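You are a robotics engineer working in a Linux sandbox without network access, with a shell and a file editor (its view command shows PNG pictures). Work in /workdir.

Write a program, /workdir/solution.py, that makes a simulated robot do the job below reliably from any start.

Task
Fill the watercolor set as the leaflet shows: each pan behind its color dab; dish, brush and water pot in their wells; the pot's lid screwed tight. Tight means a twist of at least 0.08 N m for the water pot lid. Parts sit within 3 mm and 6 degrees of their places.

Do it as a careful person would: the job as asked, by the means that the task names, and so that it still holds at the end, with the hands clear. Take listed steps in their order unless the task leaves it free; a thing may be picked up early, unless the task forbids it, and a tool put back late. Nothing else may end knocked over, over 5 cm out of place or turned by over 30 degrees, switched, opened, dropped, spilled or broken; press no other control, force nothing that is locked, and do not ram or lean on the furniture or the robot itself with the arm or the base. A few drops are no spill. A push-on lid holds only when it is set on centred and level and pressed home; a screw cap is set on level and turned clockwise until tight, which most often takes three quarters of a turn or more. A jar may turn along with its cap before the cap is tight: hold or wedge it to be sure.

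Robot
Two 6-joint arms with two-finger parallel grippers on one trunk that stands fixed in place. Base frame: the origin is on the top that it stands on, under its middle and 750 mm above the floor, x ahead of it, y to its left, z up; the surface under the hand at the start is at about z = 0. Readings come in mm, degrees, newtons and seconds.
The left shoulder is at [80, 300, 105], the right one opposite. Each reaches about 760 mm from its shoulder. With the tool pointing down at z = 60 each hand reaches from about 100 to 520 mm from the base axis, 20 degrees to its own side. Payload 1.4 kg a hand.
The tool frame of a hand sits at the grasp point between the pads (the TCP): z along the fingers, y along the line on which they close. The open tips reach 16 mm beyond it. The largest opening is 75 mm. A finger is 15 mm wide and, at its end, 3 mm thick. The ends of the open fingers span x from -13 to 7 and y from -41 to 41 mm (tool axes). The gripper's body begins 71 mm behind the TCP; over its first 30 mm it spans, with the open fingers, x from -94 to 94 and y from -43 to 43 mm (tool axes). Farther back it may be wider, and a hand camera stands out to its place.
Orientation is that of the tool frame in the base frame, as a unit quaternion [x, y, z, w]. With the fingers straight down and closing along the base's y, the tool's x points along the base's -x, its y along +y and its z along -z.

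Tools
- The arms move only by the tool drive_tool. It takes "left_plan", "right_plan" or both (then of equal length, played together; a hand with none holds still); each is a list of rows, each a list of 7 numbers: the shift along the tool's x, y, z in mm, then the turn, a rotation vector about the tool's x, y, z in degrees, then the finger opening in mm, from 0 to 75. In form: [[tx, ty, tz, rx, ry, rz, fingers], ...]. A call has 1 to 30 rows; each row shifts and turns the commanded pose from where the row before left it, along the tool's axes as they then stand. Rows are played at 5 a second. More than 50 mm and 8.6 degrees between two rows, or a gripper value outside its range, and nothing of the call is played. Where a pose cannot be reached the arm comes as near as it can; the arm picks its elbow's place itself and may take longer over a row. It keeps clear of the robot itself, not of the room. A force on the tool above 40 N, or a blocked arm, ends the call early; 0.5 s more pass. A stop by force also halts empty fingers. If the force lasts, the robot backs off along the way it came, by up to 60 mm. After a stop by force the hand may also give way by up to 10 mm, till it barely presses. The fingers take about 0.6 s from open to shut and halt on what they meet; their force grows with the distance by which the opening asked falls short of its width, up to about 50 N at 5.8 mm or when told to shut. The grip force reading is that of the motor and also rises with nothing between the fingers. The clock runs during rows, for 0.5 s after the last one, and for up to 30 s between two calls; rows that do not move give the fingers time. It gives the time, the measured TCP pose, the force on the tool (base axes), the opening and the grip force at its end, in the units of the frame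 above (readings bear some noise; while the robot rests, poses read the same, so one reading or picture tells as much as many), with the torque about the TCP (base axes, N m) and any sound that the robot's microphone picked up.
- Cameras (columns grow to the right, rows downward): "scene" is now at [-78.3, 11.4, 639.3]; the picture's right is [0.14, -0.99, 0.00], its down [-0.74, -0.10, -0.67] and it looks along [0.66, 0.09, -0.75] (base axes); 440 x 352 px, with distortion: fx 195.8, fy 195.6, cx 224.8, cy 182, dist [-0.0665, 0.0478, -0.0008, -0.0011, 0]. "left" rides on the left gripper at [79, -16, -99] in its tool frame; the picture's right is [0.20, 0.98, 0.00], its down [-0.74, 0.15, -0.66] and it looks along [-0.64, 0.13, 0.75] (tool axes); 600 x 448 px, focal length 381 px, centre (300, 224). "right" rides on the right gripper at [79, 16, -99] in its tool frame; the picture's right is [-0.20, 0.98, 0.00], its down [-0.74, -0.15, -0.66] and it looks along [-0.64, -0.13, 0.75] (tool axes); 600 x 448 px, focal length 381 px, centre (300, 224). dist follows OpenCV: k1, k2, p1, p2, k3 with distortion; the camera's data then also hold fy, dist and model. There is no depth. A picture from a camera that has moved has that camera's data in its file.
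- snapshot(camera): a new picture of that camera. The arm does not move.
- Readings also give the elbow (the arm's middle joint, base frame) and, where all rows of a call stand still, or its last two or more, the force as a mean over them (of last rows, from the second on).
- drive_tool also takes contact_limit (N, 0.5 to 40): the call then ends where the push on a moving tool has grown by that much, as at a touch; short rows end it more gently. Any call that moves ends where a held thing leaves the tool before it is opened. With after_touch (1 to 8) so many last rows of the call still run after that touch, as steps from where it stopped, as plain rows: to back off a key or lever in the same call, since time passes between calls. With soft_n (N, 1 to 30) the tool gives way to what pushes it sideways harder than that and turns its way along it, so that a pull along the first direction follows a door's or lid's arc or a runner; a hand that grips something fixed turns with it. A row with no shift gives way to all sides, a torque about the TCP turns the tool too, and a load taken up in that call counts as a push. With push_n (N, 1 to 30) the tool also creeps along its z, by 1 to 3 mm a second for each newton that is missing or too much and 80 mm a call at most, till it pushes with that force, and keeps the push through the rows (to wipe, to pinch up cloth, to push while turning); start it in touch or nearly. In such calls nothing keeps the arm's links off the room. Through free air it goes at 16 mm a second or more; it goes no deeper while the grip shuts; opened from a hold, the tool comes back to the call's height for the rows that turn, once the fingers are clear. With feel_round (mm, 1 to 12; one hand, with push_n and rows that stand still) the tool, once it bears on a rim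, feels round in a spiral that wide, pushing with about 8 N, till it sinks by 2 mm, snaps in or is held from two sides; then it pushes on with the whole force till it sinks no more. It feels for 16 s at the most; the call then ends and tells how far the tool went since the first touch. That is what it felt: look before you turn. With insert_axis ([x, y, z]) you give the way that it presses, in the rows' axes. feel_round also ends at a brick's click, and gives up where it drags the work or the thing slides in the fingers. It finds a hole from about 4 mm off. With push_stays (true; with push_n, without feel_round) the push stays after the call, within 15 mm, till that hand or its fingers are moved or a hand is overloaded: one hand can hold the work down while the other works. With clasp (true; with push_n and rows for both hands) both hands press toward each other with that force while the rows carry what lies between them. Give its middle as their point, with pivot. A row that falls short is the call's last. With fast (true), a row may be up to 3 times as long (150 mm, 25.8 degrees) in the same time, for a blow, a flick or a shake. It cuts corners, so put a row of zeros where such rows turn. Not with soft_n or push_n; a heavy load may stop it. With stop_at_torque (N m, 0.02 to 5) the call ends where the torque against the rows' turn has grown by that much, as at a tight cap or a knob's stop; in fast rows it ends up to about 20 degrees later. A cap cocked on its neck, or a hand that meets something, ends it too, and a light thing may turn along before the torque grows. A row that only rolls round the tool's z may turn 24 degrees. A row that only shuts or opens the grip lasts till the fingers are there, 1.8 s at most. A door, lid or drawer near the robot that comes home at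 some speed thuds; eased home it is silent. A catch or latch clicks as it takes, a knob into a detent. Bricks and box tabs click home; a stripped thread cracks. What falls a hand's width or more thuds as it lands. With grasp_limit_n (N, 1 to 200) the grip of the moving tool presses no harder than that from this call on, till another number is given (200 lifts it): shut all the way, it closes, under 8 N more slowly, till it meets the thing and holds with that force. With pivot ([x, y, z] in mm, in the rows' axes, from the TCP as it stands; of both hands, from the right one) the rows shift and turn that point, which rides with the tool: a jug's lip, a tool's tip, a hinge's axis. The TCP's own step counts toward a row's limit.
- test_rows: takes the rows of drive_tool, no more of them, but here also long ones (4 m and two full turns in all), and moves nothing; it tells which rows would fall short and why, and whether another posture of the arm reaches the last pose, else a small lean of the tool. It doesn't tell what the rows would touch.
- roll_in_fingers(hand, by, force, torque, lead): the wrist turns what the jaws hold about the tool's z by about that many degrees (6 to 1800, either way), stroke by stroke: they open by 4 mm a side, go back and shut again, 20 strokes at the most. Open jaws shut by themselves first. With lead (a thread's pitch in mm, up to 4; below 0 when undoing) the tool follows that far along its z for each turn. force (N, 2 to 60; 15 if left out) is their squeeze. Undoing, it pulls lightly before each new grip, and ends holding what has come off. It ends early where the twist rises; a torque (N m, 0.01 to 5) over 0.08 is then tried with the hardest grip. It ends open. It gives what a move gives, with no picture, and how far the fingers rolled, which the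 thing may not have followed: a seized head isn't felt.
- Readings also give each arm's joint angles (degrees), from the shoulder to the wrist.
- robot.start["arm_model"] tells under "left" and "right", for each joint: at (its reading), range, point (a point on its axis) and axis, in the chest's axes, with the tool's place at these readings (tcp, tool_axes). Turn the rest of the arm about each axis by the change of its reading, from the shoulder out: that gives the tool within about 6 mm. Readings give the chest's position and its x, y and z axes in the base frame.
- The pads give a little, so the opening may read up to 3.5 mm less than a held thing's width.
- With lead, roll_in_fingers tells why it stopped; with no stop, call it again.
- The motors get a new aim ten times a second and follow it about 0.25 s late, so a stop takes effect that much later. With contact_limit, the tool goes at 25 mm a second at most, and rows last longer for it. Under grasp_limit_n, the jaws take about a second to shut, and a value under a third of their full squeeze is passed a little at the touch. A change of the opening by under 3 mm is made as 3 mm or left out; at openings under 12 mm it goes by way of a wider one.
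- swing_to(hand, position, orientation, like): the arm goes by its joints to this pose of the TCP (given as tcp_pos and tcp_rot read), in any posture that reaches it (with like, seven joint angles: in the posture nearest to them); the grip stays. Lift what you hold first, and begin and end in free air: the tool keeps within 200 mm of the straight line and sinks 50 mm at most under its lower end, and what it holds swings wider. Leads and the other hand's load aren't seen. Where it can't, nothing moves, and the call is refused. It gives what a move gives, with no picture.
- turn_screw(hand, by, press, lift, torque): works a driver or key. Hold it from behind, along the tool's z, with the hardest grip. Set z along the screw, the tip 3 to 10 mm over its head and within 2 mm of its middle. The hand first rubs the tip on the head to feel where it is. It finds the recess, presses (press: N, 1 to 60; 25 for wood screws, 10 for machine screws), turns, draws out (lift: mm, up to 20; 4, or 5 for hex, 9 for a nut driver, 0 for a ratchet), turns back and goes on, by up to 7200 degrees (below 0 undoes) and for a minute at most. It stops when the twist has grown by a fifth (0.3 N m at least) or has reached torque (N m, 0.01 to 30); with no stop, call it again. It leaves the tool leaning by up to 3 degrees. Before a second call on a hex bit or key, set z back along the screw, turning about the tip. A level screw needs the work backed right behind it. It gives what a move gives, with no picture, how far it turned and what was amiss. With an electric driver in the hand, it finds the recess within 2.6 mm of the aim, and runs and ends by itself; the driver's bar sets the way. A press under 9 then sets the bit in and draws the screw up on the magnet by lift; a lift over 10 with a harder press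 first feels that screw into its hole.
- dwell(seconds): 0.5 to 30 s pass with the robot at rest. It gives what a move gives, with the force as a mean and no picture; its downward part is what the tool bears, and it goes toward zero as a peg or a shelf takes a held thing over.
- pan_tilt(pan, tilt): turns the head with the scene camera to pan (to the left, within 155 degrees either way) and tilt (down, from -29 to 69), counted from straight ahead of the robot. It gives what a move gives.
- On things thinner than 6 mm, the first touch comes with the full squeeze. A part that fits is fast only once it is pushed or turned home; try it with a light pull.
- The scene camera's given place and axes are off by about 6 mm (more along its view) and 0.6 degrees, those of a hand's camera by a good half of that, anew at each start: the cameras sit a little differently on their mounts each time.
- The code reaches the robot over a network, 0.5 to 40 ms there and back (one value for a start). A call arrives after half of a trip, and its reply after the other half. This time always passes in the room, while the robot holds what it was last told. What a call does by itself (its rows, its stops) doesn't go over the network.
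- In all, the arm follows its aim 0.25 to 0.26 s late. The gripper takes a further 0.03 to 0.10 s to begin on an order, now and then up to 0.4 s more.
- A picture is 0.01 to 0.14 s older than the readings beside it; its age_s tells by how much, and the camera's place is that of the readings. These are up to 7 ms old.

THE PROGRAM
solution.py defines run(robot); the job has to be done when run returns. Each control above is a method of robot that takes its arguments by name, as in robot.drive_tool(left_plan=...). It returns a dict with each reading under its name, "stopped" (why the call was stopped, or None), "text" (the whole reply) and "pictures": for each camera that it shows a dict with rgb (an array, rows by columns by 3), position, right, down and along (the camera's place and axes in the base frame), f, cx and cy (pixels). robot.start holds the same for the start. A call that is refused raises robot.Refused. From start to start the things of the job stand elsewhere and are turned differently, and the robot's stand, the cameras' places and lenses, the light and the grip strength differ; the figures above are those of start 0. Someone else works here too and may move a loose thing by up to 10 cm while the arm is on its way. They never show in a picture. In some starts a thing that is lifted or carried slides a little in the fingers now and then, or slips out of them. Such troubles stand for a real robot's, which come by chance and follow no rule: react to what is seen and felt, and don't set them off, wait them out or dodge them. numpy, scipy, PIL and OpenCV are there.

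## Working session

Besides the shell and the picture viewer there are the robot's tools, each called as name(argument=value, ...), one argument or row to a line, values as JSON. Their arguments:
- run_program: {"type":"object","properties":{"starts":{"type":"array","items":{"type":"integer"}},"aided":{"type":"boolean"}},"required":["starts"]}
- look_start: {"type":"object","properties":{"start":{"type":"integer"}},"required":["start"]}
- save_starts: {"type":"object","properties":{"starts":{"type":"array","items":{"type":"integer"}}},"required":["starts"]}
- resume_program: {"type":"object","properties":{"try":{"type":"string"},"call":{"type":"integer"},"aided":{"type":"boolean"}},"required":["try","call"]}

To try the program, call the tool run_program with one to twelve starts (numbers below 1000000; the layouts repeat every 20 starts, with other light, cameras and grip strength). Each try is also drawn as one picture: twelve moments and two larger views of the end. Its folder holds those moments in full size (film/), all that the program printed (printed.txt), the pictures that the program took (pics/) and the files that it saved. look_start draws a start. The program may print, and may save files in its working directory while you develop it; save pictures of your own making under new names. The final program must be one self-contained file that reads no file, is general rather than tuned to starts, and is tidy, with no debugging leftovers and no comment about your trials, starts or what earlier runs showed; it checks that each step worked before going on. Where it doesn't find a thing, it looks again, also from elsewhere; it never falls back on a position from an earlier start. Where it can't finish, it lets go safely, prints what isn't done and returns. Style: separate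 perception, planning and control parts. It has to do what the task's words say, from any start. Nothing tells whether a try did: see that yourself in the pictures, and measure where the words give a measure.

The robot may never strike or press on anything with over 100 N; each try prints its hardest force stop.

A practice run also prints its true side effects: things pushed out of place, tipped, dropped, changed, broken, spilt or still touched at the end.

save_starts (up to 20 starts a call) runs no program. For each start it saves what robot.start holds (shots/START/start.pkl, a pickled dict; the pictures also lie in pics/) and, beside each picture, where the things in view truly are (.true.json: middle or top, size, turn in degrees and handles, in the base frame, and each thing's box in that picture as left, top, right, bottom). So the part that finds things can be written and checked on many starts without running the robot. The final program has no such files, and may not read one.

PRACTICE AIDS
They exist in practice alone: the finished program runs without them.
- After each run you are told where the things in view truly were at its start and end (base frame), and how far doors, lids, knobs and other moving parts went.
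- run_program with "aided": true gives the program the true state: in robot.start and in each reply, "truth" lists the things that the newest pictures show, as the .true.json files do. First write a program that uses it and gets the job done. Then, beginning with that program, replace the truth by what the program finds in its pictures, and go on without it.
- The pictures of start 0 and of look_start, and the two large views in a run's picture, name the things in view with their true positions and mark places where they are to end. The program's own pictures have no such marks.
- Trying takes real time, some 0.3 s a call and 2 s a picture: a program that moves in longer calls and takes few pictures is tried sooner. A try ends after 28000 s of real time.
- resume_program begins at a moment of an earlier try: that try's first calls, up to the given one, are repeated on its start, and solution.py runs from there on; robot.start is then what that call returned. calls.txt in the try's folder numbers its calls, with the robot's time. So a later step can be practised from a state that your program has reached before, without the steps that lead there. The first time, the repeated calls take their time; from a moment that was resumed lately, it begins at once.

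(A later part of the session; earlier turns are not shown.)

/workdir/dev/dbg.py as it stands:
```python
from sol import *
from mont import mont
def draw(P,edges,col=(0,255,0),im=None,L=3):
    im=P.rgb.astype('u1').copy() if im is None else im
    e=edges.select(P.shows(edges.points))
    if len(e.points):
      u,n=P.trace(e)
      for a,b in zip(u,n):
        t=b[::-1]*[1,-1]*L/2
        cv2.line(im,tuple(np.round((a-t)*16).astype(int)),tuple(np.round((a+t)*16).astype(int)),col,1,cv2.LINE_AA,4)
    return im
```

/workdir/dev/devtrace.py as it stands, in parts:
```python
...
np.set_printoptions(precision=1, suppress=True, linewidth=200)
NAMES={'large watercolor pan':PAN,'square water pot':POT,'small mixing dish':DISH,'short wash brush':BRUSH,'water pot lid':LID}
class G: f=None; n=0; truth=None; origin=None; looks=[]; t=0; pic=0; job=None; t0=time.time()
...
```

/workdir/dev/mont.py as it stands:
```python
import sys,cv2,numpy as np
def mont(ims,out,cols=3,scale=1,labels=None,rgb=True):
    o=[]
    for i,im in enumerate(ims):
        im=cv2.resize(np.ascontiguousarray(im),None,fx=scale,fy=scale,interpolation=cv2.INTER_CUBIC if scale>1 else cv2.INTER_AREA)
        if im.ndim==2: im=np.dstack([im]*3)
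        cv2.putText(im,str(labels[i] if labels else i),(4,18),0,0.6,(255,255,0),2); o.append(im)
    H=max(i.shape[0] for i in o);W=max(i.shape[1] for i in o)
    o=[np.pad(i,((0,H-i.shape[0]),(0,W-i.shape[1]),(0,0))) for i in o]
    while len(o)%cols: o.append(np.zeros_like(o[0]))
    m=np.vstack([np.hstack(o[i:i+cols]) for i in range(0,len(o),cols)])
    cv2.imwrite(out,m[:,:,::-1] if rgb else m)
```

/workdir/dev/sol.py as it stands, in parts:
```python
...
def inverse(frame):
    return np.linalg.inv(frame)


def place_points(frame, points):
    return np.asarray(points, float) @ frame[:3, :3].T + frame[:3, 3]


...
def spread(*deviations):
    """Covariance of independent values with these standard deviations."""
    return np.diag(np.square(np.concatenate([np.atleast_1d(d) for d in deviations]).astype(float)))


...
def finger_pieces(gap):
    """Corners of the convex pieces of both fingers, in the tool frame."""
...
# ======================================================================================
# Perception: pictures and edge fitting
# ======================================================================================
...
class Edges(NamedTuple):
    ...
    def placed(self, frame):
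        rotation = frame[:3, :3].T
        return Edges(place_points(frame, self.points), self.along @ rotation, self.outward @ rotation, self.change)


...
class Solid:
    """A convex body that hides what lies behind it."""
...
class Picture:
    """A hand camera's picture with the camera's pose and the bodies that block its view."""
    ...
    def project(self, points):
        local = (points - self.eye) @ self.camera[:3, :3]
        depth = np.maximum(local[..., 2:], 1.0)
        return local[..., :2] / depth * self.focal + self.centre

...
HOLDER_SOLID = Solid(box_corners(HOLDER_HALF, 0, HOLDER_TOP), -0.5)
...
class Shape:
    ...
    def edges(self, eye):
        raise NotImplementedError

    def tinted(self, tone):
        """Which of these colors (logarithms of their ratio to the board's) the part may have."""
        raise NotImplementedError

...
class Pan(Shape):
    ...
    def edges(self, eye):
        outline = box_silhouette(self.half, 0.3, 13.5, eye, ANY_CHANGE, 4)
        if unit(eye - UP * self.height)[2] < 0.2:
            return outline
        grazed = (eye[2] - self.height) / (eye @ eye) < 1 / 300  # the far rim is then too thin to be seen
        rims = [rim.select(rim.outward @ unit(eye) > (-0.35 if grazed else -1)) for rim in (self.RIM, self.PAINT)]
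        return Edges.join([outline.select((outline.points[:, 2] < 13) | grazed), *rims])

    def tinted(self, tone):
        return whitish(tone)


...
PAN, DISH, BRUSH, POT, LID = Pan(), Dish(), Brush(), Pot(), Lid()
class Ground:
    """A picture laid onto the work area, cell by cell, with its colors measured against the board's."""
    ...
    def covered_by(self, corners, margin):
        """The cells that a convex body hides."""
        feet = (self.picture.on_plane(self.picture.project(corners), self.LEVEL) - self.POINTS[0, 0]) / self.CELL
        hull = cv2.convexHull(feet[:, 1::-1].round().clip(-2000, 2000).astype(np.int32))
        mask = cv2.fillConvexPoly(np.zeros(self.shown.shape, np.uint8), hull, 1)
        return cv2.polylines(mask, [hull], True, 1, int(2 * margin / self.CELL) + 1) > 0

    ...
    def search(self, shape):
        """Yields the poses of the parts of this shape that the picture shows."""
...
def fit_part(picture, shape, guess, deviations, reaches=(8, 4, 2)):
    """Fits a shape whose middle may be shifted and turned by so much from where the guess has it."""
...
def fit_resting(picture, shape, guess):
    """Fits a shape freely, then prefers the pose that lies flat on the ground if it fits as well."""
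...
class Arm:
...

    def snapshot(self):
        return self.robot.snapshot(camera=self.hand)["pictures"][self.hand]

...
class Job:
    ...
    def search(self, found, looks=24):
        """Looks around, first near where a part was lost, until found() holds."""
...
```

View /workdir/runs/007_start0/film.png

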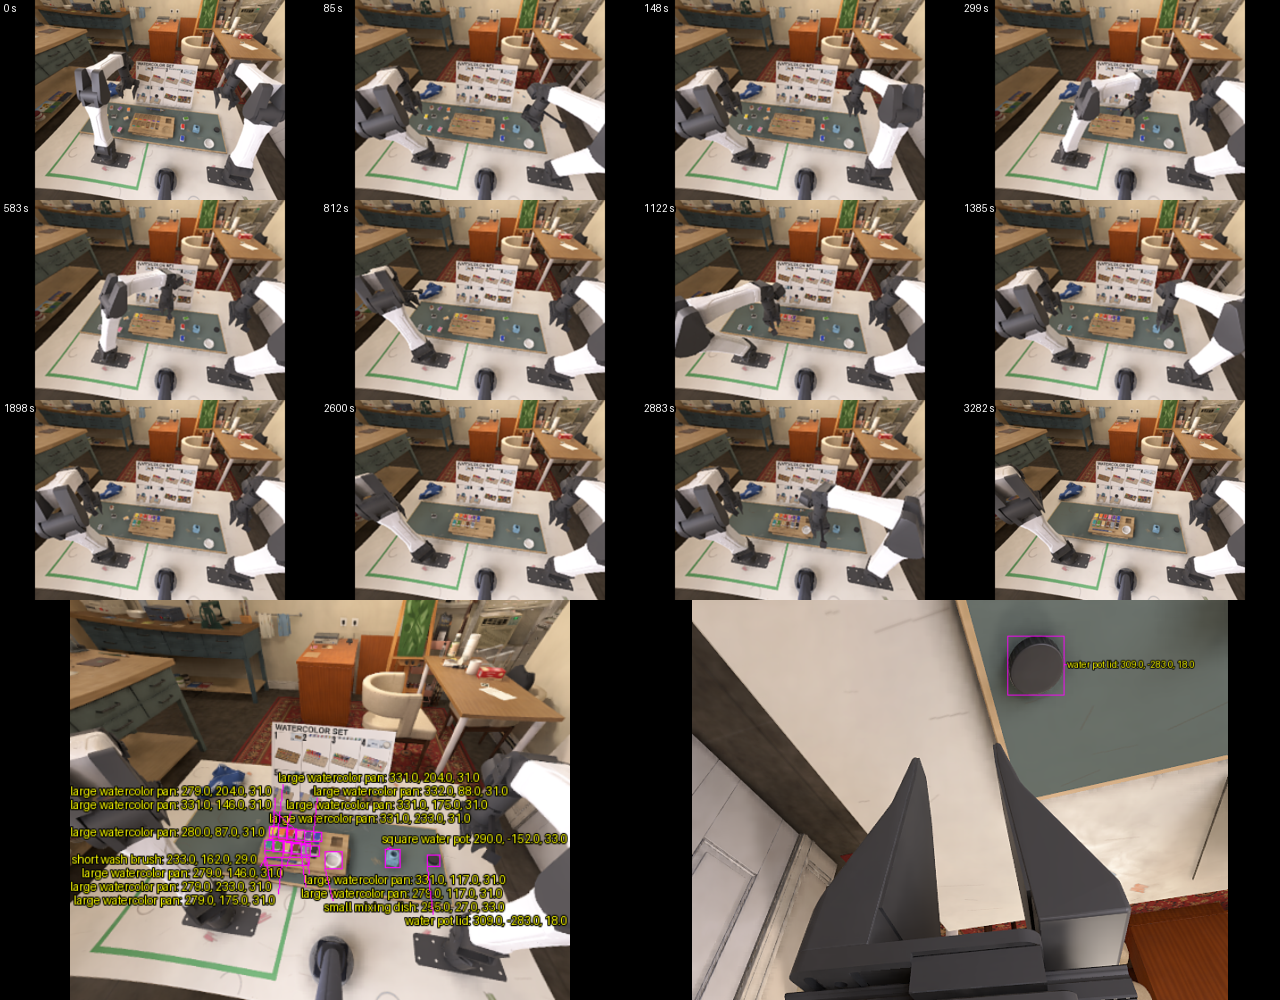

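```bash
cd /workdir/runs/007_start0; cat printed.txt | head -30; wc log.txt; head -120 log.txt | cut -c1-170; tail -1 log.txt
```

```text
  1852  38794 189333 log.txt
[  7     4s] mount [-2.8  3.6 -0.5  0.7  0.1  0.1]
[  8     7s]    follow 9 err [-1.7  0.1  0.6 -0.1  0.  -0. ] F [0.1 0.2 0.2] gap 29.9
[ 15    11s] mount [-0.3  1.8 -4.5 -0.   0.2 -0. ]
[ 16    13s]    follow 4 err [ 0.2 -0.2  0.1 -0.   0.2  0.1] F [1.1 0.5 0. ] gap 29.9
[ 17    18s]    follow 18 err [-0.4 -0.5  0.2 -0.2 -0.1  0. ] F [-1.3  0.6  0.6] gap 29.9
[ 18    18s] look left pic7 at [-41.5   2.4 131.3] sup 0.96 n 410 corr [-6.1  2.8  6.  -1.2 -2.6  1. ] cpu 1.5 parts 0
[ 19    23s]    follow 16 err [0.1 0.1 0.1 0.1 0.1 0.3] F [ 0.7 -0.3  0.8] gap 29.9
[ 20    23s] look left pic8 at [-69.2  41.2 125. ] sup 0.95 n 352 corr [ 0.7  1.1 -0.1  0.  -0.1  0.2] cpu 1.7 parts 0
[ 21    27s]    follow 9 err [-1.4 -0.4 -0.9 -0.   0.  -0.3] F [ 0.2 -0.5 -0.1] gap 29.9
[ 22    27s] look left pic9 at [-36.6  38.7 124.6] sup 0.95 n 435 corr [-0.3 -0.9  0.5 -0.1  0.  -0.1] cpu 0.1 parts 0
[ 23    30s]    follow 9 err [-1.6  1.8  0.7 -0.3 -0.4 -0. ] F [-0.1  1.3 -0.5] gap 29.9
[ 24    30s] look left pic10 at [-71.3 -78.2 124.7] sup 0.95 n 264 corr [ 0.3 -0.  -1.  -0.3  0.2  0.2] cpu 0.4 parts 1
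[ 24    30s]      new pan [  15.2 -190.3   19.4] y-179 t0 ERR[ 0.2 -0.3  0.4] dy-0.3 tt0 r306
[ 25    34s]    follow 9 err [ 1.1 -1.3  0.4  0.1  0.5 -0.3] F [ 0.  -0.6  0.8] gap 29.9
[ 26    34s] look left pic11 at [-69.6  -1.9 125.5] sup 0.94 n 449 corr [-0.7 -0.6  0.1 -0.1  0.1 -0.2] cpu 0.1 parts 1
[ 27    39s]    follow 18 err [ 0.8  1.5 -1.3  0.3  0.2  0.2] F [ 0.2  0.2 -1.2] gap 29.9
[ 28    44s]    follow 23 err [-0.5  0.3  2.3  0.1 -0.  -0. ] F [-0.4 -1.7 -1.2] gap 29.9
[ 29    44s] look right pic12 at [-38.3 -38.4 133.7] sup 0.96 n 451 corr [-2.8  1.2  6.4 -0.7  0.  -0.9] cpu 1.7 parts 1
[ 30    50s]    follow 16 err [ 0.3 -0.4  0.1 -0.2 -0.1 -0.1] F [1.  1.1 0.4] gap 29.9
[ 31    50s] look right pic13 at [ -68.  -121.5  124.6] sup 0.95 n 354 corr [ 1.7 -1.1 -0.4 -0.2 -0.1 -0.2] cpu 0.8 parts 1
[ 32    53s]    follow 9 err [-0.7  0.1  1.7 -0.1  0.1  0.2] F [1.6 3.4 0.7] gap 29.9
[ 33    53s] look right pic14 at [-69.6   0.3 126.9] sup 0.97 n 394 corr [ 1.1  0.2  0.1  0.1 -0.2 -0.1] cpu 1.0 parts 1
[ 34    57s]    follow 9 err [ 0.   0.3  0.3 -0.3  0.1 -0.2] F [ 0.5  1.3 -0.7] gap 29.9
[ 35    57s] look right pic15 at [ -35.4 -118.8  125.3] sup 0.97 n 418 corr [-0.4  0.9  0.  -0.1 -0.   0.2] cpu 0.8 parts 1
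[ 36    60s]    follow 10 err [ 0.5 -1.1 -1.1  0.2  0.1 -0. ] F [ 0.   1.  -0.4] gap 29.9
[ 37    60s] look right pic16 at [ -68.8 -121.2  124. ] sup 0.93 n 398 corr [ 0.6 -0.2  0.1  0.   0.1  0. ] cpu 0.4 parts 4
[ 37    60s]      new water pot [   6.9 -273.2   31.1] y81 t0 ERR[ 1.9 -1.2 -1.9] dy0.2 tt0 r299
[ 37    60s]      new pan [  78.4 -210.    19.3] y109 t0 ERR[0.4 0.  0.3] dy-0.3 tt0 r325
[ 37    60s]      new pan [ -64.6 -190.2   18.6] y175 t0 ERR[ 0.4 -0.2 -0.4] dy-0.2 tt0 r228
[ 38    64s]    follow 11 err [ 0.8  2.7 -0.3  0.  -0.2 -0.1] F [ 0.3 -1.4 -1.4] gap 29.9
[ 39    64s] look right pic17 at [   0.7 -277.8  124.8] sup 1.00 n 44 corr [-0.1 -0.5  0.  -0.2  0.   0. ] cpu 0.4 parts 5
[ 39    64s]      new lid [  23.5 -402.9   18.4] y0 t0 ERR[-0.5  0.1  0.4] dy0.0 tt0 r281
[ 40    67s]    follow 11 err [-0.3 -1.2  2.5 -0.2 -0.  -0.1] F [-0.6 -0.7  0.2] gap 29.9
[ 41    69s]    follow 4 err [-0.8 -0.3 -0.7 -0.1  0.2  0.1] F [-0.8 -0.2 -1.2] gap 29.9
[ 42    69s] look left pic18 at [-35.8 280.  123.8] sup 1.00 n 54 corr [-0.   0.3 -0.5 -0.1  0.1  0. ] cpu 0.8 parts 11
[ 42    69s]      new pan [-65.  320.2  19. ] y7 t0 ERR[ 0.   0.2 -0. ] dy-0.2 tt0 r233
[ 42    69s]      new pan [ 95.4 190.   19. ] y14 t0 ERR[0.4 0.  0. ] dy-0.5 tt0 r288
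[ 42    69s]      new pan [ 22.2 181.9  18.9] y127 t0 ERR[ 0.2 -0.1 -0.1] dy-0.3 tt0 r247
[ 42    69s]      new pan [ 15.1 320.1  19.3] y14 t0 ERR[0.1 0.1 0.3] dy0.5 tt0 r256
[ 42    69s]      new pan [ 27.2 270.1  19.2] y95 t0 ERR[0.2 0.1 0.2] dy-0.0 tt0 r248
[ 42    69s]      new pan [ 95.1 255.1  19.4] y-19 t0 ERR[0.1 0.1 0.4] dy0.5 tt0 r286
[ 43    72s]    follow 7 err [ 0.5 -0.2  0.3  0.1 -0.1  0.1] F [0.2 0.3 1.5] gap 29.9
[ 44    72s] look left pic19 at [ 35.6 239.6 125.2] sup 0.99 n 52 corr [ 0.1 -0.2 -0.1 -0.  -0.  -0. ] cpu 0.2 parts 11
[ 45    75s]    follow 9 err [-1.6 -1.1 -1.8  0.1  0.2 -0.3] F [ 0.4  0.2 -0.4] gap 29.9
[ 46    75s] look left pic20 at [ -1.8 119.2 123.2] sup 0.93 n 194 corr [-0.2  0.3 -0.   0.   0.   0.1] cpu 0.3 parts 13
[ 46    75s]      new pan [-65.  190.2  19.1] y171 t0 ERR[0.  0.2 0.1] dy-0.4 tt0 r247
[ 46    75s]      new pan [-64.9 255.1  19.5] y176 t0 ERR[0.1 0.1 0.5] dy-0.1 tt0 r286
[ 47    78s]    follow 11 err [-1.2  0.3 -0.5 -0.2  0.3 -0.3] F [0.  0.4 0.8] gap 29.9
[ 48    78s] look left pic21 at [ -1.3 279.8  99.4] sup 1.00 n 51 corr [-0.1 -0.5 -0.  -0.1  0.  -0.1] cpu 0.8 parts 14
[ 48    78s]      new pan [ 95.1 320.3  19.3] y22 t0 ERR[0.1 0.3 0.3] dy0.0 tt0 r244
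[ 49    81s]    follow 9 err [ 2.  -0.2 -0.1  0.  -0.   0.2] F [ 0.9 -0.4  0.3] gap 29.9
[ 50    85s]    follow 9 err [-0.8 -0.5  2.4 -0.3  0.1 -0.3] F [0.4 0.4 0.4] gap 29.9
[ 51    85s] look right pic22 at [  -0.3 -360.7  101.8] sup 0.91 n 219 corr [ 0.5 -0.2 -0.5 -0.   0.1 -0.1] cpu 0.8 parts 14
[ 51    85s]      new lid [  23.3 -403.3   18.3] y-5 t3 ERR[-0.7 -0.3  0.3] dy0.0 tt0 r202
[ 51    85s]      GONE lid [  23.5 -402.9   18.4] y0 t0 ERR[-0.5  0.1  0.4] dy0.0 tt0
[ 52    88s]    follow 5 err [ 0.3 -1.3  1.3 -0.4 -0.1 -0.3] F [0.4 0.1 0. ] gap 29.9
[ 53    88s] look right pic23 at [ -34.7 -401.1  126.2] sup 0.87 n 455 corr [-0.1  0.2 -0.1 -0.1  0.   0. ] cpu 0.4 parts 15
[ 53    88s]      new dish [ -75.  -341.5   19.1] y-11 t0 ERR[ 0.   0.5 -0.9] dy0.0 tt0 r240
[ 53    88s]      new lid [  18.3 -405.7   25.5] y-126 t41 ERR[-5.7 -2.7  7.5] dy0.0 tt0 r235
[ 53    88s]      GONE lid [  23.3 -403.3   18.3] y-5 t3 ERR[-0.7 -0.3  0.3] dy0.0 tt0
[ 54    90s]    follow 3 err [ 0.8 -0.8  0.7 -0.2  0.2 -0.1] F [1.8 0.4 1.3] gap 29.9
[ 55    90s] look right pic24 at [ -34.2 -400.7  125.6] sup 0.88 n 455 corr [ 0.   0.1 -0.  -0.   0.  -0. ] cpu 0.4 parts 14
[ 55    90s]      GONE lid [  18.3 -405.7   25.5] y-126 t41 ERR[-5.7 -2.7  7.5] dy0.0 tt0
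[ 56    92s]    follow 3 err [-0.3  0.1 -0.5 -0.2  0.3 -0.2] F [ 0.5 -0.2  1.1] gap 29.9
[ 57    92s] look right pic25 at [ -35.2 -400.   124.5] sup 0.87 n 454 corr [ 0.1 -0.1 -0.1  0.  -0.  -0. ] cpu 0.4 parts 15
[ 57    92s]      new lid [  18.  -405.7   25.4] y-125 t39 ERR[-6.  -2.7  7.4] dy0.0 tt0 r234
[ 58    94s]    follow 4 err [ 0.1  0.7  1.2 -0.  -0.3  0.2] F [-0.1  0.1 -1.7] gap 29.9
[ 59    94s] look right pic26 at [ -34.5 -438.6  126. ] sup 0.96 n 133 corr [ 0.4  0.8 -0.2  0.1 -0.   0.1] cpu 0.5 parts 14
[ 59    94s]      GONE lid [  18.  -405.7   25.4] y-125 t39 ERR[-6.  -2.7  7.4] dy0.0 tt0
[ 60    96s]    follow 4 err [ 0.9 -0.9  0.4 -0.4  0.1 -0.1] F [ 0.1 -0.3  1.1] gap 29.9
[ 61    96s] look right pic27 at [ -34.2 -401.4  125.7] sup 0.87 n 456 corr [-0.2 -0.5  0.3 -0.   0.  -0.1] cpu 0.4 parts 14
[ 62    99s]    follow 4 err [ 1.2  0.8  0.1 -0.1 -0.3  0.1] F [-0.1  0.7 -0.3] gap 29.9
[ 63    99s] look right pic28 at [ -33.7 -438.2  124.9] sup 0.97 n 128 corr [ 0.2  1.  -0.2  0.1  0.   0.2] cpu 0.5 parts 15
[ 63    99s]      new lid [  19.1 -405.5   25.3] y-127 t38 ERR[-4.9 -2.5  7.3] dy0.0 tt0 r254
[ 64   102s]    follow 7 err [ 0.9 -2.  -1.4 -0.3  0.1 -0.5] F [-0.5  0.  -0.1] gap 29.9
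[ 65   102s] look right pic29 at [   1.2 -362.4  123.6] sup 0.92 n 394 corr [ 0.2 -0.4  0.1 -0.   0.  -0.1] cpu 0.1 parts 15
[ 66   105s]    follow 11 err [ 0.7 -1.  -1.1  0.4 -0.1  0.2] F [-0.9 -0.6 -0.3] gap 29.9
[ 67   105s] look right pic30 at [   0.7 -201.   123.7] sup 0.95 n 343 corr [-0.   0.1 -0.2  0.1 -0.   0.1] cpu 0.2 parts 15
[ 68   110s]    follow 11 err [-0.1 -0.2  0.3 -0.4  0.2  0.3] F [ 0.2 -0.1  0.1] gap 29.9
[ 69   110s] look right pic31 at [   0.5 -360.1   99.9] sup 1.00 n 39 corr [ 0.6  0.1 -0.4 -0.1 -0.   0.1] cpu 0.1 parts 15
[ 70   114s]    follow 19 err [-0.  -1.   0.6  0.1  0.1 -0.3] F [-0.3 -0.3  0. ] gap 29.9
[ 71   114s] look right pic32 at [ -0.  -40.8 125.8] sup 0.97 n 406 corr [ 0.   0.3  0.2  0.1 -0.1  0.1] cpu 0.6 parts 15
[ 72   117s]    follow 7 err [-0.7  0.3  0.4 -0.   0.2 -0.2] F [ 0.5  0.7 -0.2] gap 29.9
[ 73   117s] look right pic33 at [  -1.8 -119.1  100.4] sup 0.96 n 346 corr [-1.   0.5  0.  -0.   0.   0.2] cpu 0.9 parts 15
[ 74   123s]    follow 19 err [ 3.3 -2.8 -0.9  0.  -0.  -0.3] F [ 1.1 -0.5 -0.3] gap 29.9
[ 75   124s]    follow 4 err [ 0.9 -0.4  0.8  0.2  0.2  0.1] F [0.2 0.2 0.7] gap 29.9
[ 76   124s] look left pic34 at [-34.1 279.8 125.7] sup 1.00 n 54 corr [-0.1  0.2 -0.1 -0.1 -0.   0.2] cpu 0.2 parts 15
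[ 77   128s]    follow 11 err [ 0.7 -1.   0.8  0.  -0.1 -0.6] F [0.8 0.7 0.5] gap 29.9
[ 78   128s] look left pic35 at [  0.7 119.4 126.1] sup 0.93 n 189 corr [-0.   0.3  0.3  0.  -0.   0. ] cpu 0.2 parts 15
[ 79   130s]    follow 9 err [ 1.5 -1.1 -1.2  0.1 -0.1  0.1] F [ 0.9  0.  -0.6] gap 29.9
[ 80   130s] look left pic36 at [ 36.7 238.3 123.6] sup 0.99 n 52 corr [ 0.2 -0.6 -0.2 -0.   0.  -0.1] cpu 0.2 parts 15
[ 81   133s]    follow 7 err [ 0.5 -2.6  1.2  0.  -0.  -0.3] F [-0.1 -0.1  0.5] gap 29.9
[ 82   133s] look left pic37 at [105.4 277.3 101.1] sup 1.00 n 41 corr [-0.1 -0.  -0.2  0.   0.  -0. ] cpu 0.1 parts 15
[ 82   133s]      upd pan [ 95.3 255.2  18.7] y-20 t0 ERR[ 0.3  0.2 -0.3] dy0.4 tt0 r189
[ 83   137s]    follow 14 err [ 1.7 -2.3  0.2 -0.1 -0.2 -0.1] F [ 0.4 -0.4  0.8] gap 29.9
[ 84   137s] look left pic38 at [-68.2 117.7 125.1] sup 0.96 n 305 corr [ 0.1  0.  -0.1  0.1 -0.   0. ] cpu 0.4 parts 15
[ 85   140s]    follow 13 err [-0.8 -1.  -0.3 -0.2  0.1 -0.1] F [-1.3  0.9 -0.5] gap 29.9
[ 86   140s] look left pic39 at [-105.2  -80.9  124.8] sup 0.94 n 408 corr [ 0.6  0.1  0.   0.  -0.   0.1] cpu 0.1 parts 15
[ 87   146s]    follow 22 err [-0.8  0.2 -1.7 -0.1  0.4  0. ] F [ 0.   0.5 -0.2] gap 29.9
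[ 88   148s]    follow 8 err [ 2.  -0.2  0.2  0.1 -0.  -0.3] F [-1.7  0.6  0.1] gap 29.9
[ 89   148s] look right pic40 at [  72.2 -359.9  100.2] sup 0.99 n 35 corr [ 0.2  0.3  0.1 -0.  -0.1 -0. ] cpu 0.1 parts 15
[ 89   148s] PLAN pan 1 of the back row: left w22.0 pan [ 14.9 320.1  19.1] y14 t0 tilt 0->0 rest None cpu 0.0
[ 90   151s]    follow 8 err [-1.7  1.6 -0.4 -0.1  0.2 -0.1] F [ 1.1  0.9 -0.5] gap 29.9
[ 91   153s]    follow 6 err [-1.3  0.5 -0.5 -0.   0.1  0.3] F [0.5 0.  0.2] gap 47.2
[ 92   153s] look left pic41 at [ 12.8 320.7  73.6] sup 1.00 n 30 corr [-0.3  0.4  0.  -0.   0.   0. ] cpu 0.2 parts 15
[ 92   153s]      upd pan [ 15.  319.9  19.2] y13 t0 ERR[-0.  -0.1  0.2] dy0.5 tt0 r174
[ 92   153s]      upd pan [ 27.2 269.9  18.8] y95 t0 ERR[ 0.2 -0.1 -0.2] dy0.1 tt0 r178
[ 94   155s]    settle 2 calls err [-0.4 -0.2 -0.1 -0.   0.2 -0.1] F [-1.3 -0.2 -0.9]
[ 95   156s]    settle 1 calls err [-0.1  1.1 -0.5  0.  -0.  -0. ] F [ 0.4 -0.8  0.9]
[ 96   158s]    grip gap 21.2
[ 98   162s]    follow 13 err [ 1.6  0.1 -2.5 -0.  -0.  -0.1] F [-1.3  0.1 -0.4] gap 21.2
[ 99   162s] look left pic42 at [ 48.3 111.9  65.7] sup 0.95 n 146 corr [ 0.1 -0.2 -0.1 -0.  -0.  -0.1] cpu 0.3 parts 14
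[ 99   162s]      upd pan [ 22.2 182.4  18.6] y127 t0 ERR[ 0.2  0.4 -0.4] dy-0.3 tt0 r176
[ 99   162s]      held pan [ 47.7 111.9  50.4] y-0 t0 ERR[-0.3 -0.1  0.4] dy-0.3 tt0 d [ 0.   0.  -0.1 -0.1 -0.2  0. ] sup 0.87 n 61
[102   166s]    settle 3 calls err [ 0.5 -0.  -0.5  0.1  0.1  0. ] F [ 1.7 -0.7  0.2]
[103   170s]    follow 5 err [-0.2 -0.5  1.4 -0.5  0.2  0. ] F [ 1.8 -0.5  4.1] gap 21.2
[103   170s]    release [-0.3 -0.7  0.4 -0.5  0.2  0. ]
[105   172s]    follow 2 err [-2.7 -1.3  0.8 -0.1  0.2 -0.1] F [ 0.8  0.3 -0.7] gap 35.3
[107   173s] look left pic43 at [ 44.4 111.2  85.8] sup 0.91 n 159 corr [ 0.2  0.5 -0.1  0.  -0.1  0.1] cpu 0.3 parts 14
[107   173s]      GONE pan [ 46. 112.  31.] y0 t0 ERR[0. 0. 0.] dy0.0 tt0
[1788  3282s] END real 2710 cpu 402
```

```bash
cd /workdir/runs/007_start0; grep -E "PLAN|release|RECOVER|STOP|SOUND|grip gap" log.txt | cut -c1-150 | head -90; echo; grep -E "GONE" log.txt | awk '{print $4,$5}' | sed 's/\[.*//' | sort | uniq -c; du -sh .
```

```text
[ 89   148s] PLAN pan 1 of the back row: left w22.0 pan [ 14.9 320.1  19.1] y14 t0 tilt 0->0 rest None cpu 0.0
[ 96   158s]    grip gap 21.2
[103   170s]    release [-0.3 -0.7  0.4 -0.5  0.2  0. ]
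[209   368s] PLAN pan 2 of the back row: left w22.0 pan [ 95.1 189.9  19.2] y14 t0 ERR[ 0.1 -0.1  0.2] dy-0.5 tt0 tilt 0->0 rest None cpu 0.0
[216   382s]    grip gap 21.2
[221   391s]    release [ 0.4 -0.6  0.5 -0.4  0.5  0.1]
[325   589s] PLAN pan 3 of the back row: left w32.0 pan [  14.8 -190.6   19.1] y-179 t0 ERR[-0.2 -0.6  0.1] dy-0.3 tt0 tilt 10->10 rest None cpu 0.0
[332   599s]    grip gap 31.3
[339   611s]    release [ 0.1  1.   0.4  0.3 -0.1  0.4]
[448   812s] PLAN pan 4 of the back row: left w22.0 pan [-64.7 189.8  18.9] y171 t0 ERR[ 0.3 -0.2 -0.1] dy-0.4 tt0 tilt 0->0 rest None cpu 0.0
[453   823s]    grip gap 21.2
[460   834s]    release [ 0.3 -0.1  0.4 -0.2  0.4 -0.4]
[567  1059s] PLAN pan 5 of the back row: left w22.0 pan [ 95.1 254.7  19.3] y-20 t0 ERR[ 0.1 -0.3  0.3] dy0.4 tt0 tilt 0->0 rest None cpu 0.0
[576  1071s]    grip gap 21.2
[581  1082s]    release [ 0.3 -0.9  0.4 -0.   0.1  0.1]
[687  1259s] PLAN pan 6 of the back row: left w22.0 pan [ -64.9 -190.3   18.6] y175 t0 ERR[ 0.1 -0.3 -0.4] dy-0.0 tt0 tilt 0->0 rest None cpu 0.0
[694  1272s]    grip gap 21.2
[701  1284s]    release [ 0.2 -0.1  0.2 -0.5  0.1 -0.2]
[808  1461s] PLAN pan 1 of the front row: left w22.0 pan [-65.2 255.3  18.8] y176 t0 ERR[-0.2  0.3 -0.2] dy-0.0 tt0 tilt 0->0 rest None cpu 0.0
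[817  1476s]    grip gap 21.2
[823  1486s]    release [ 0.2 -0.4  0.2 -0.4 -0.1 -0. ]
[931  1714s] PLAN pan 2 of the front row: left w32.0 pan [  78.2 -210.4   18.9] y109 t0 ERR[ 0.2 -0.4 -0.1] dy-0.2 tt0 tilt 10->10 rest None cpu 0.0
[937  1723s]    grip gap 31.3
[945  1746s]    release [-0.5 -0.7  0.3 -0.7  0.  -0.2]
[1053  1944s] PLAN pan 3 of the front row: left w22.0 pan [ 21.9 181.6  19.1] y127 t0 ERR[-0.1 -0.4  0.1] dy-0.2 tt0 tilt 0->0 rest None cpu 0.0
[1062  1958s]    grip gap 21.2
[1069  1970s]    release [ 0.  -0.3  0.5 -0.4  0.3  0.2]
[1176  2178s] PLAN pan 4 of the front row: left w22.0 pan [ 95.  319.9  19. ] y22 t0 ERR[ 0.  -0.1  0. ] dy-0.1 tt0 tilt 0->0 rest None cpu 0.0
[1184  2190s]    grip gap 21.2
[1189  2201s]    release [-0.2 -0.4 -0.  -0.5 -0.2 -0.1]
[1297  2399s] PLAN pan 5 of the front row: left w22.0 pan [-65.  320.1  18.9] y7 t0 ERR[ 0.   0.1 -0.1] dy-0.3 tt0 tilt 0->0 rest None cpu 0.0
[1303  2407s]    grip gap 21.2
[1310  2420s]    release [-0.2 -0.6  0.9 -0.6  0.5 -0.2]
[1419  2643s] PLAN pan 6 of the front row: left w22.0 pan [ 26.9 269.5  20. ] y95 t0 ERR[-0.1 -0.5  1. ] dy0.1 tt0 tilt 0->0 rest None cpu 0.0
[1428  2661s]    grip gap 21.2
[1434  2672s]    release [ 0.2 -0.5 -0.1 -0.9  0.3 -0.1]
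[1540  2849s] PLAN dish: right w52.0 dish [ -75.  -342.    19.3] y-54 t0 ERR[ 0.   0.  -0.7] dy0.0 tt0 tilt 0->0 rest None cpu 0.0
[1547  2860s]    grip gap 50.8
[1554  2871s]    release [ 1.8  0.1 -0.1 -0.3 -0.7  0.2]
[1659  3046s] PLAN brush: left w8.0 brush [125.   -0.9  23.1] y-90 t0 ERR[ 1.  -0.9  0.1] dy-0.2 tt15 tilt 0->0 rest None cpu 0.0
[1667  3057s]    grip gap 6.8
[1674  3066s]    release [ 0.1  0.6  3.3 -0.2  0.   0.3]

      4 GONE lid
      6 brush 
      2 dish 
     12 lid 
     12 pan 
     10 water pot
266M	.
```

```bash
cd /workdir/runs/007_start0; ls pics | head -8; ls pics | wc -l; grep -E "brush|pot" log.txt | cut -c1-130 | head -40
```

```text
000_left.json
000_left.png
000_right.json
000_right.png
000_scene.json
000_scene.png
003_left.json
003_left.png
1520
[ 37    60s]      new water pot [   6.9 -273.2   31.1] y81 t0 ERR[ 1.9 -1.2 -1.9] dy0.2 tt0 r299
[235   411s]      new brush [124.3  -0.2  22.9] y-90 t0 ERR[ 0.3 -0.2 -0.1] dy-0.3 tt13 r261
[286   521s]      GONE water pot [   5.  -272.    33.1] y81 t0 ERR[-0.   0.   0.1] dy-0.2 tt0
[300   542s]      new water pot [   6.4 -272.    31.2] y82 t0 ERR[ 1.4  0.  -1.8] dy1.0 tt0 r289
[335   604s]      upd brush [127.4   1.1  18.4] y-86 t6 ERR[ 3.4  1.1 -4.6] dy4.2 tt13 r220
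[349   621s]      new brush [124.5  -0.5  22.6] y-90 t0 ERR[ 0.5 -0.5 -0.4] dy0.0 tt14 r248
[349   621s]      GONE brush [127.7   1.7  17.5] y-85 t8 ERR[ 3.7  1.7 -5.5] dy4.7 tt14
[374   663s]      upd water pot [   4.8 -272.2   32.3] y81 t1 ERR[-0.2 -0.2 -0.7] dy-0.0 tt0 r189
[388   697s]      GONE brush [124.5  -0.5  22.8] y-90 t0 ERR[ 0.5 -0.5 -0.2] dy-0.1 tt14
[414   739s]      upd water pot [   4.8 -272.3   32.4] y81 t1 ERR[-0.2 -0.3 -0.6] dy0.2 tt0 r182
[474   850s]      new brush [124.3  -0.4  22.8] y-90 t0 ERR[ 0.3 -0.4 -0.2] dy-0.1 tt14 r279
[541  1000s]      upd water pot [   5.  -272.7   32.3] y81 t1 ERR[ 0.  -0.7 -0.7] dy0.2 tt0 r184
[589  1089s]      GONE brush [124.3  -0.3  22.9] y-90 t0 ERR[ 0.3 -0.3 -0.1] dy-0.0 tt15
[622  1140s]      GONE water pot [   5.  -272.7   32.3] y81 t1 ERR[ 0.  -0.7 -0.7] dy0.2 tt0
[624  1143s]      new water pot [   4.9 -272.    32.6] y-9 t1 ERR[-0.1 -0.  -0.4] dy0.2 tt0 r242
[650  1190s]      GONE water pot [   5.3 -272.5   32.2] y-9 t0 ERR[ 0.3 -0.5 -0.8] dy-0.2 tt0
[654  1199s]      new water pot [   5.6 -271.7   31.7] y-9 t0 ERR[ 0.6  0.3 -1.3] dy0.2 tt0 r253
[671  1227s]      new brush [124.5  -0.7  22.8] y-90 t0 ERR[ 0.5 -0.7 -0.2] dy-0.2 tt15 r261
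[678  1240s]      upd water pot [   4.8 -272.3   32.7] y-9 t1 ERR[-0.2 -0.3 -0.3] dy-0.1 tt0 r178
[728  1323s]      upd water pot [   4.5 -272.6   32.9] y-9 t1 ERR[-0.5 -0.6 -0.1] dy0.1 tt0 r186
[730  1325s]      GONE water pot [   4.5 -272.6   32.9] y-9 t1 ERR[-0.5 -0.6 -0.1] dy0.1 tt0
[732  1327s]      new water pot [   4.9 -272.1   32.6] y-9 t1 ERR[-0.1 -0.1 -0.4] dy0.2 tt0 r243
[758  1374s]      GONE water pot [   5.3 -272.5   32.3] y-9 t0 ERR[ 0.3 -0.5 -0.7] dy-0.1 tt0
[762  1382s]      new water pot [   5.6 -271.6   31.7] y81 t1 ERR[ 0.6  0.4 -1.3] dy0.2 tt0 r252
[798  1448s]      GONE water pot [   4.8 -272.3   32.8] y81 t0 ERR[-0.2 -0.3 -0.2] dy-0.4 tt0
[800  1451s]      new water pot [   5.4 -272.    32.3] y-9 t1 ERR[ 0.4 -0.  -0.7] dy0.0 tt0 r244
[972  1790s]      upd water pot [   4.9 -272.    33.1] y-9 t0 ERR[-0.1  0.   0.1] dy0.0 tt0 r187
[1000  1846s]      upd water pot [   4.9 -272.4   32.8] y-9 t0 ERR[-0.1 -0.4 -0.2] dy0.0 tt0 r187
[1010  1868s]      GONE brush [123.8  -0.7  22.7] y-91 t0 ERR[-0.2 -0.7 -0.3] dy-0.6 tt15
[1036  1910s]      upd water pot [   4.5 -272.6   32.9] y-9 t1 ERR[-0.5 -0.6 -0.1] dy0.0 tt0 r186
[1056  1951s]      new brush [126.1   0.5  21.3] y-87 t3 ERR[ 2.1  0.5 -1.7] dy3.3 tt15 r325
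[1172  2173s]      GONE water pot [   5.3 -271.8   32. ] y-9 t1 ERR[ 0.3  0.2 -1. ] dy0.1 tt0
[1203  2216s]      new water pot [   6.4 -273.7   31.4] y-9 t0 ERR[ 1.4 -1.7 -1.6] dy0.2 tt0 r293
[1220  2249s]      upd water pot [   4.9 -272.4   32.5] y-9 t1 ERR[-0.1 -0.4 -0.5] dy0.3 tt0 r184
[1262  2342s]      GONE brush [124.2  -0.5  22.9] y-90 t0 ERR[ 0.2 -0.5 -0.1] dy-0.1 tt15
[1330  2447s]      new brush [124.6   1.2  22.7] y-90 t0 ERR[ 0.6  1.2 -0.3] dy0.0 tt15 r258
[1494  2767s]      upd water pot [   4.9 -272.    32.8] y-9 t1 ERR[-0.1  0.  -0.2] dy-0.1 tt0 r180
[1526  2829s]      GONE water pot [   4.9 -272.    32.8] y-9 t1 ERR[-0.1  0.  -0.2] dy-0.1 tt0
[1540  2849s]      new water pot [   6.5 -272.1   31.2] y82 t0 ERR[ 1.5 -0.1 -1.8] dy0.9 tt0 r289
[1610  2966s]      GONE water pot [   5.  -272.6   32. ] y79 t0 ERR[-0.  -0.6 -1. ] dy-2.1 tt0
```

```bash
cd /workdir/dev; cat > ds.py <<'EOF'
import pickle,glob,cv2,os,functools
from sol import *
from dbg import draw
from mont import mont
np.set_printoptions(precision=2,suppress=True,linewidth=200)
SH={s.name:s for s in (PAN,DISH,BRUSH,POT,LID)}
NAMES={'large watercolor pan':PAN,'square water pot':POT,'small mixing dish':DISH,'short wash brush':BRUSH,'water pot lid':LID}
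@functools.cache
def rec(run):
    d=glob.glob(f'/workdir/runs/{run}')[0]
    r=pickle.load(open(d+'/rec.pkl','rb')); r['dir']=d; r['by']={l['pic']:l for l in r['looks']}; return r
def data(run,pic):
    r=rec(run); l=r['by'][pic]
    snaps=[i+1 for i,c in enumerate(r['calls']) if c[0]=='snapshot']; n=snaps[pic-1]
    d=dict(r['calls'][n-1][2]['pictures'][l['hand']]); d['rgb']=cv2.imread(f"{r['dir']}/pics/{n:03d}_{l['hand']}.png")[:,:,::-1].copy(); return d
def pic(run,k):
    l=rec(run)['by'][k]; P=Picture(data(run,k),l['camera']); tool=l['camera']@inverse(l['mount'])
    gap=l['gap'] if not l['load'] else np.ptp(place_points(l['held'],SH[l['load']].corners)[:,1])
    P.blockers=[Solid(place_points(tool,c),1.2) for c in finger_pieces(gap)]+[HOLDER_SOLID]
    return P,l
def overlay(P,parts,col=(0,255,0),im=None):
    for sh,fr in parts:
        im=draw(P,sh.edges(place_points(inverse(fr),P.eye)).placed(fr),col,im)
    return P.rgb.astype('u1') if im is None else im
def crop(P,im,pt,r=60,z=3):
    u=P.project(pt).astype(int); im=np.pad(im,((r*3,r*3),(r*3,r*3),(0,0))); u=np.clip(u,-r,[600+r,448+r])+3*r
    return cv2.resize(im[u[1]-r:u[1]+r,u[0]-r:u[0]+r],None,fx=z,fy=z,interpolation=cv2.INTER_CUBIC)
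EOF
cat > t1.py <<'EOF'
from ds import *
import re
run='007*'
ims=[];lab=[];k=None
for line in open(rec(run)['dir']+'/log.txt'):
    m=re.search(r' pic(\d+) ',line)
    if m: k=int(m.group(1))
    m=re.search(r'GONE (pan|lid|water pot|brush|dish) \[(.*?)\]',line)
    if m:
        sh=SH[m.group(1)]
        if sum(sh.name in x for x in lab)>=4: continue
        P,l=pic(run,k); mid=np.array(m.group(2).split(),float)
        fr=min((b[1] for b in l['before'] if b[0]==sh.name),key=lambda f:np.linalg.norm(place_points(f,sh.middle)-mid))
        g=Ground(P,l['board']); fit=fit_resting(P,sh,fr); f2=fit_part(P,sh,fr,spread([1.5]*3,[2.5]*3),(6,3,2))
        cov=g.covered_by(place_points(fit.pose,sh.corners),0)&g.shown
        print(k,sh.name,'free %.2f %.2f %d'%fit[2:],'tight %.2f %.2f %d'%f2[2:],'n',len(sh.edges(place_points(inverse(fr),P.eye)).points),'tint %.2f'%sh.tinted(g.tones[cov]).mean(),np.median(g.tones[cov],0),g.board_color)
        r=130 if sh is BRUSH else 60
        ims.append(cv2.resize(crop(P,overlay(P,[(sh,fr)]),mid,r),(300,300))); lab.append(f'{k} {sh.name}')
mont(ims,'/workdir/v/a.png',5,1,lab)
EOF
python3 t1.py
```

```text
[ WARN:0@0.478] global loadsave.cpp:275 findDecoder imread_('/workdir/runs/007_start0/pics/051_right.png'): can't open/read file: check file path/integrity
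Traceback (most recent call last):
  File "/workdir/dev/t1.py", line 12, in <module>
    P,l=pic(run,k); mid=np.array(m.group(2).split(),float)
        ~~~^^^^^^^
  File "/workdir/dev/ds.py", line 17, in pic
    l=rec(run)['by'][k]; P=Picture(data(run,k),l['camera']); tool=l['camera']@inverse(l['mount'])
                                   ~~~~^^^^^^^
  File "/workdir/dev/ds.py", line 15, in data
    d=dict(r['calls'][n-1][2]['pictures'][l['hand']]); d['rgb']=cv2.imread(f"{r['dir']}/pics/{n:03d}_{l['hand']}.png")[:,:,::-1].copy(); return d
                                                                ~~~~~~~~~~~~~~~~~~~~~~~~~~~~~~~~~~~~~~~~~~~~~~~~~~~~~~^^^^^^^^^^
TypeError: 'NoneType' object is not subscriptable
```

View /workdir/v/a.png

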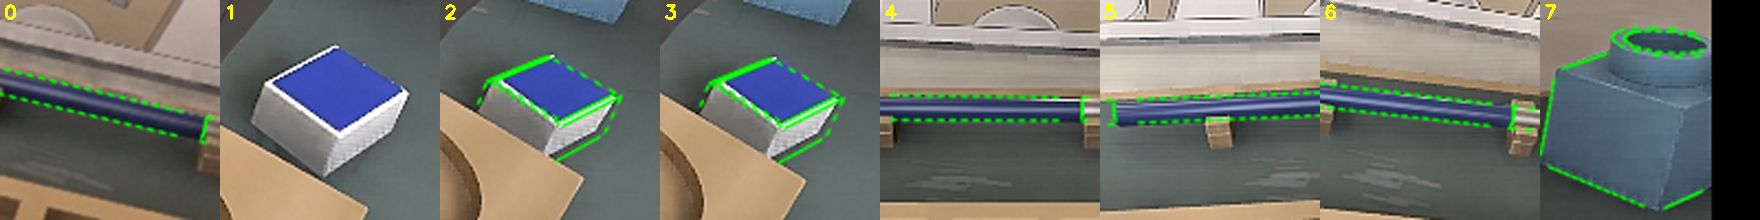

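```bash
cd /workdir/runs/007_start0; ls pics/*.png | sed 's/pics.//' | sort -n | head -30 | tr '\n' ' '; echo; head -24 calls.txt | cut -c1-120; ls pics/*.png | wc -l; ls pics | grep -c true
```

```text
000_left.png 000_right.png 000_scene.png 003_left.png 005_left.png 007_left.png 012_right.png 014_right.png 016_right.png 020_left.png 023_left.png 025_left.png 028_left.png 030_left.png 035_right.png 038_right.png 040_right.png 043_right.png 045_right.png 048_right.png 051_left.png 054_left.png 056_left.png 059_left.png 063_right.png 065_right.png 067_right.png 070_right.png 072_right.png 074_right.png 
1 1.7 s drive_tool
2 2.6 s drive_tool
3 2.6 s snapshot
4 3.5 s drive_tool
5 3.6 s snapshot
6 4.5 s drive_tool
7 4.5 s snapshot
8 7.2 s drive_tool
9 8.7 s drive_tool
10 9.4 s drive_tool
11 9.4 s snapshot
12 10.3 s drive_tool
13 10.3 s snapshot
14 11.3 s drive_tool
15 11.3 s snapshot
16 12.9 s drive_tool
17 17.5 s drive_tool
18 17.5 s snapshot
19 22.8 s drive_tool
20 22.8 s snapshot
21 27.1 s drive_tool
22 27.1 s snapshot
23 29.7 s drive_tool
24 29.7 s snapshot
760
0
```

```bash
cd /workdir/dev; python3 - <<'EOF'
s=open('ds.py').read()
s=s.replace("""cv2.imread(f"{r['dir']}/pics/{n:03d}_{l['hand']}.png")""","cv2.imread(r['files'][pic-1])")
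s=s.replace("; return r\n","; r['files']=sorted((f for f in glob.glob(d+'/pics/*.png') if '/000_' not in f),key=lambda f:int(os.path.basename(f).split('_')[0])); return r\n")
open('ds.py','w').write(s)
EOF
python3 t1.py
```

```text
22 lid free 0.68 0.32 48 tight 0.69 0.42 48 n 48 tint 0.85 [-0.3  -0.43 -0.4 ] [91.23 98.6  93.64]
23 lid free 0.78 0.35 48 tight 0.80 0.35 48 n 48 tint 0.83 [-0.2  -0.33 -0.31] [106.13 114.87 109.61]
24 lid free 0.80 0.55 48 tight 0.58 0.12 48 n 48 tint 0.77 [-0.2  -0.33 -0.31] [108.75 117.65 112.22]
26 lid free 0.85 0.49 48 tight 0.77 0.35 48 n 48 tint 0.81 [-0.22 -0.35 -0.34] [104.58 113.66 109.01]
43 pan free 0.97 0.95 68 tight 0.97 0.95 68 n 83 tint nan [nan nan nan] [115.44 116.88 105.88]
94 pan free 0.96 0.95 68 tight 0.96 0.94 68 n 83 tint nan [nan nan nan] [127.33 129.25 117.75]
123 water pot free 0.90 0.73 93 tight 0.91 0.74 93 n 93 tint 0.28 [-0.1  -0.06  0.01] [ 92.46 100.    94.47]
145 pan free 0.95 0.94 68 tight 0.95 0.94 68 n 83 tint nan [nan nan nan] [107.1  108.63 101.68]
148 brush free 0.72 0.45 77 tight 0.73 0.46 77 n 77 tint 0.32 [-0.26 -0.25  0.07] [103.68 105.44  98.48]
166 brush free 0.85 0.81 77 tight 0.85 0.81 77 n 77 tint 0.08 [-0.22 -0.25 -0.13] [ 99.27 107.62 101.33]
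196 pan free 0.97 0.96 68 tight 0.97 0.96 68 n 83 tint nan [nan nan nan] [118.66 120.75 111.41]
249 brush free 0.82 0.79 77 tight 0.83 0.80 77 n 77 tint 0.07 [-0.13 -0.17 -0.05] [126.85 131.02 120.38]
265 water pot free 0.94 0.89 106 tight 0.83 0.68 106 n 106 tint 0.39 [-0.04  0.03  0.14] [89.53 97.16 92.29]
278 water pot free 0.91 0.84 99 tight 0.92 0.82 99 n 99 tint 0.26 [-0.02  0.01  0.04] [91.22 98.59 93.59]
310 water pot free 0.92 0.83 99 tight 0.93 0.88 99 n 99 tint 0.39 [0.03 0.17 0.31] [90.43 98.56 94.59]
356 dish free 0.67 0.56 76 tight 0.69 0.59 76 n 76 tint 0.94 [0.66 0.59 0.63] [125.25 130.17 121.25]
429 brush free 0.85 0.80 77 tight 0.85 0.80 77 n 77 tint 0.09 [-0.21 -0.25 -0.14] [91.79 98.82 93.86]
655 dish free 0.90 0.78 56 tight 0.90 0.77 56 n 76 tint nan [nan nan nan] [90.69 98.81 94.88]/workdir/dev/t1.py:16: RuntimeWarning: Mean of empty slice.
  print(k,sh.name,'free %.2f %.2f %d'%fit[2:],'tight %.2f %.2f %d'%f2[2:],'n',len(sh.edges(place_points(inverse(fr),P.eye)).points),'tint %.2f'%sh.tinted(g.tones[cov]).mean(),np.median(g.tones[cov],0),g.board_color)
numpy/_core/_methods.py:144: RuntimeWarning: invalid value encountered in scalar divide
  ret = ret.dtype.type(ret / rcount)
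numpy/_core/fromnumeric.py:3860: RuntimeWarning: Mean of empty slice.
  return _methods._mean(a, axis=axis, dtype=dtype,
numpy/_core/_methods.py:136: RuntimeWarning: invalid value encountered in divide
  ret = um.true_divide(
```

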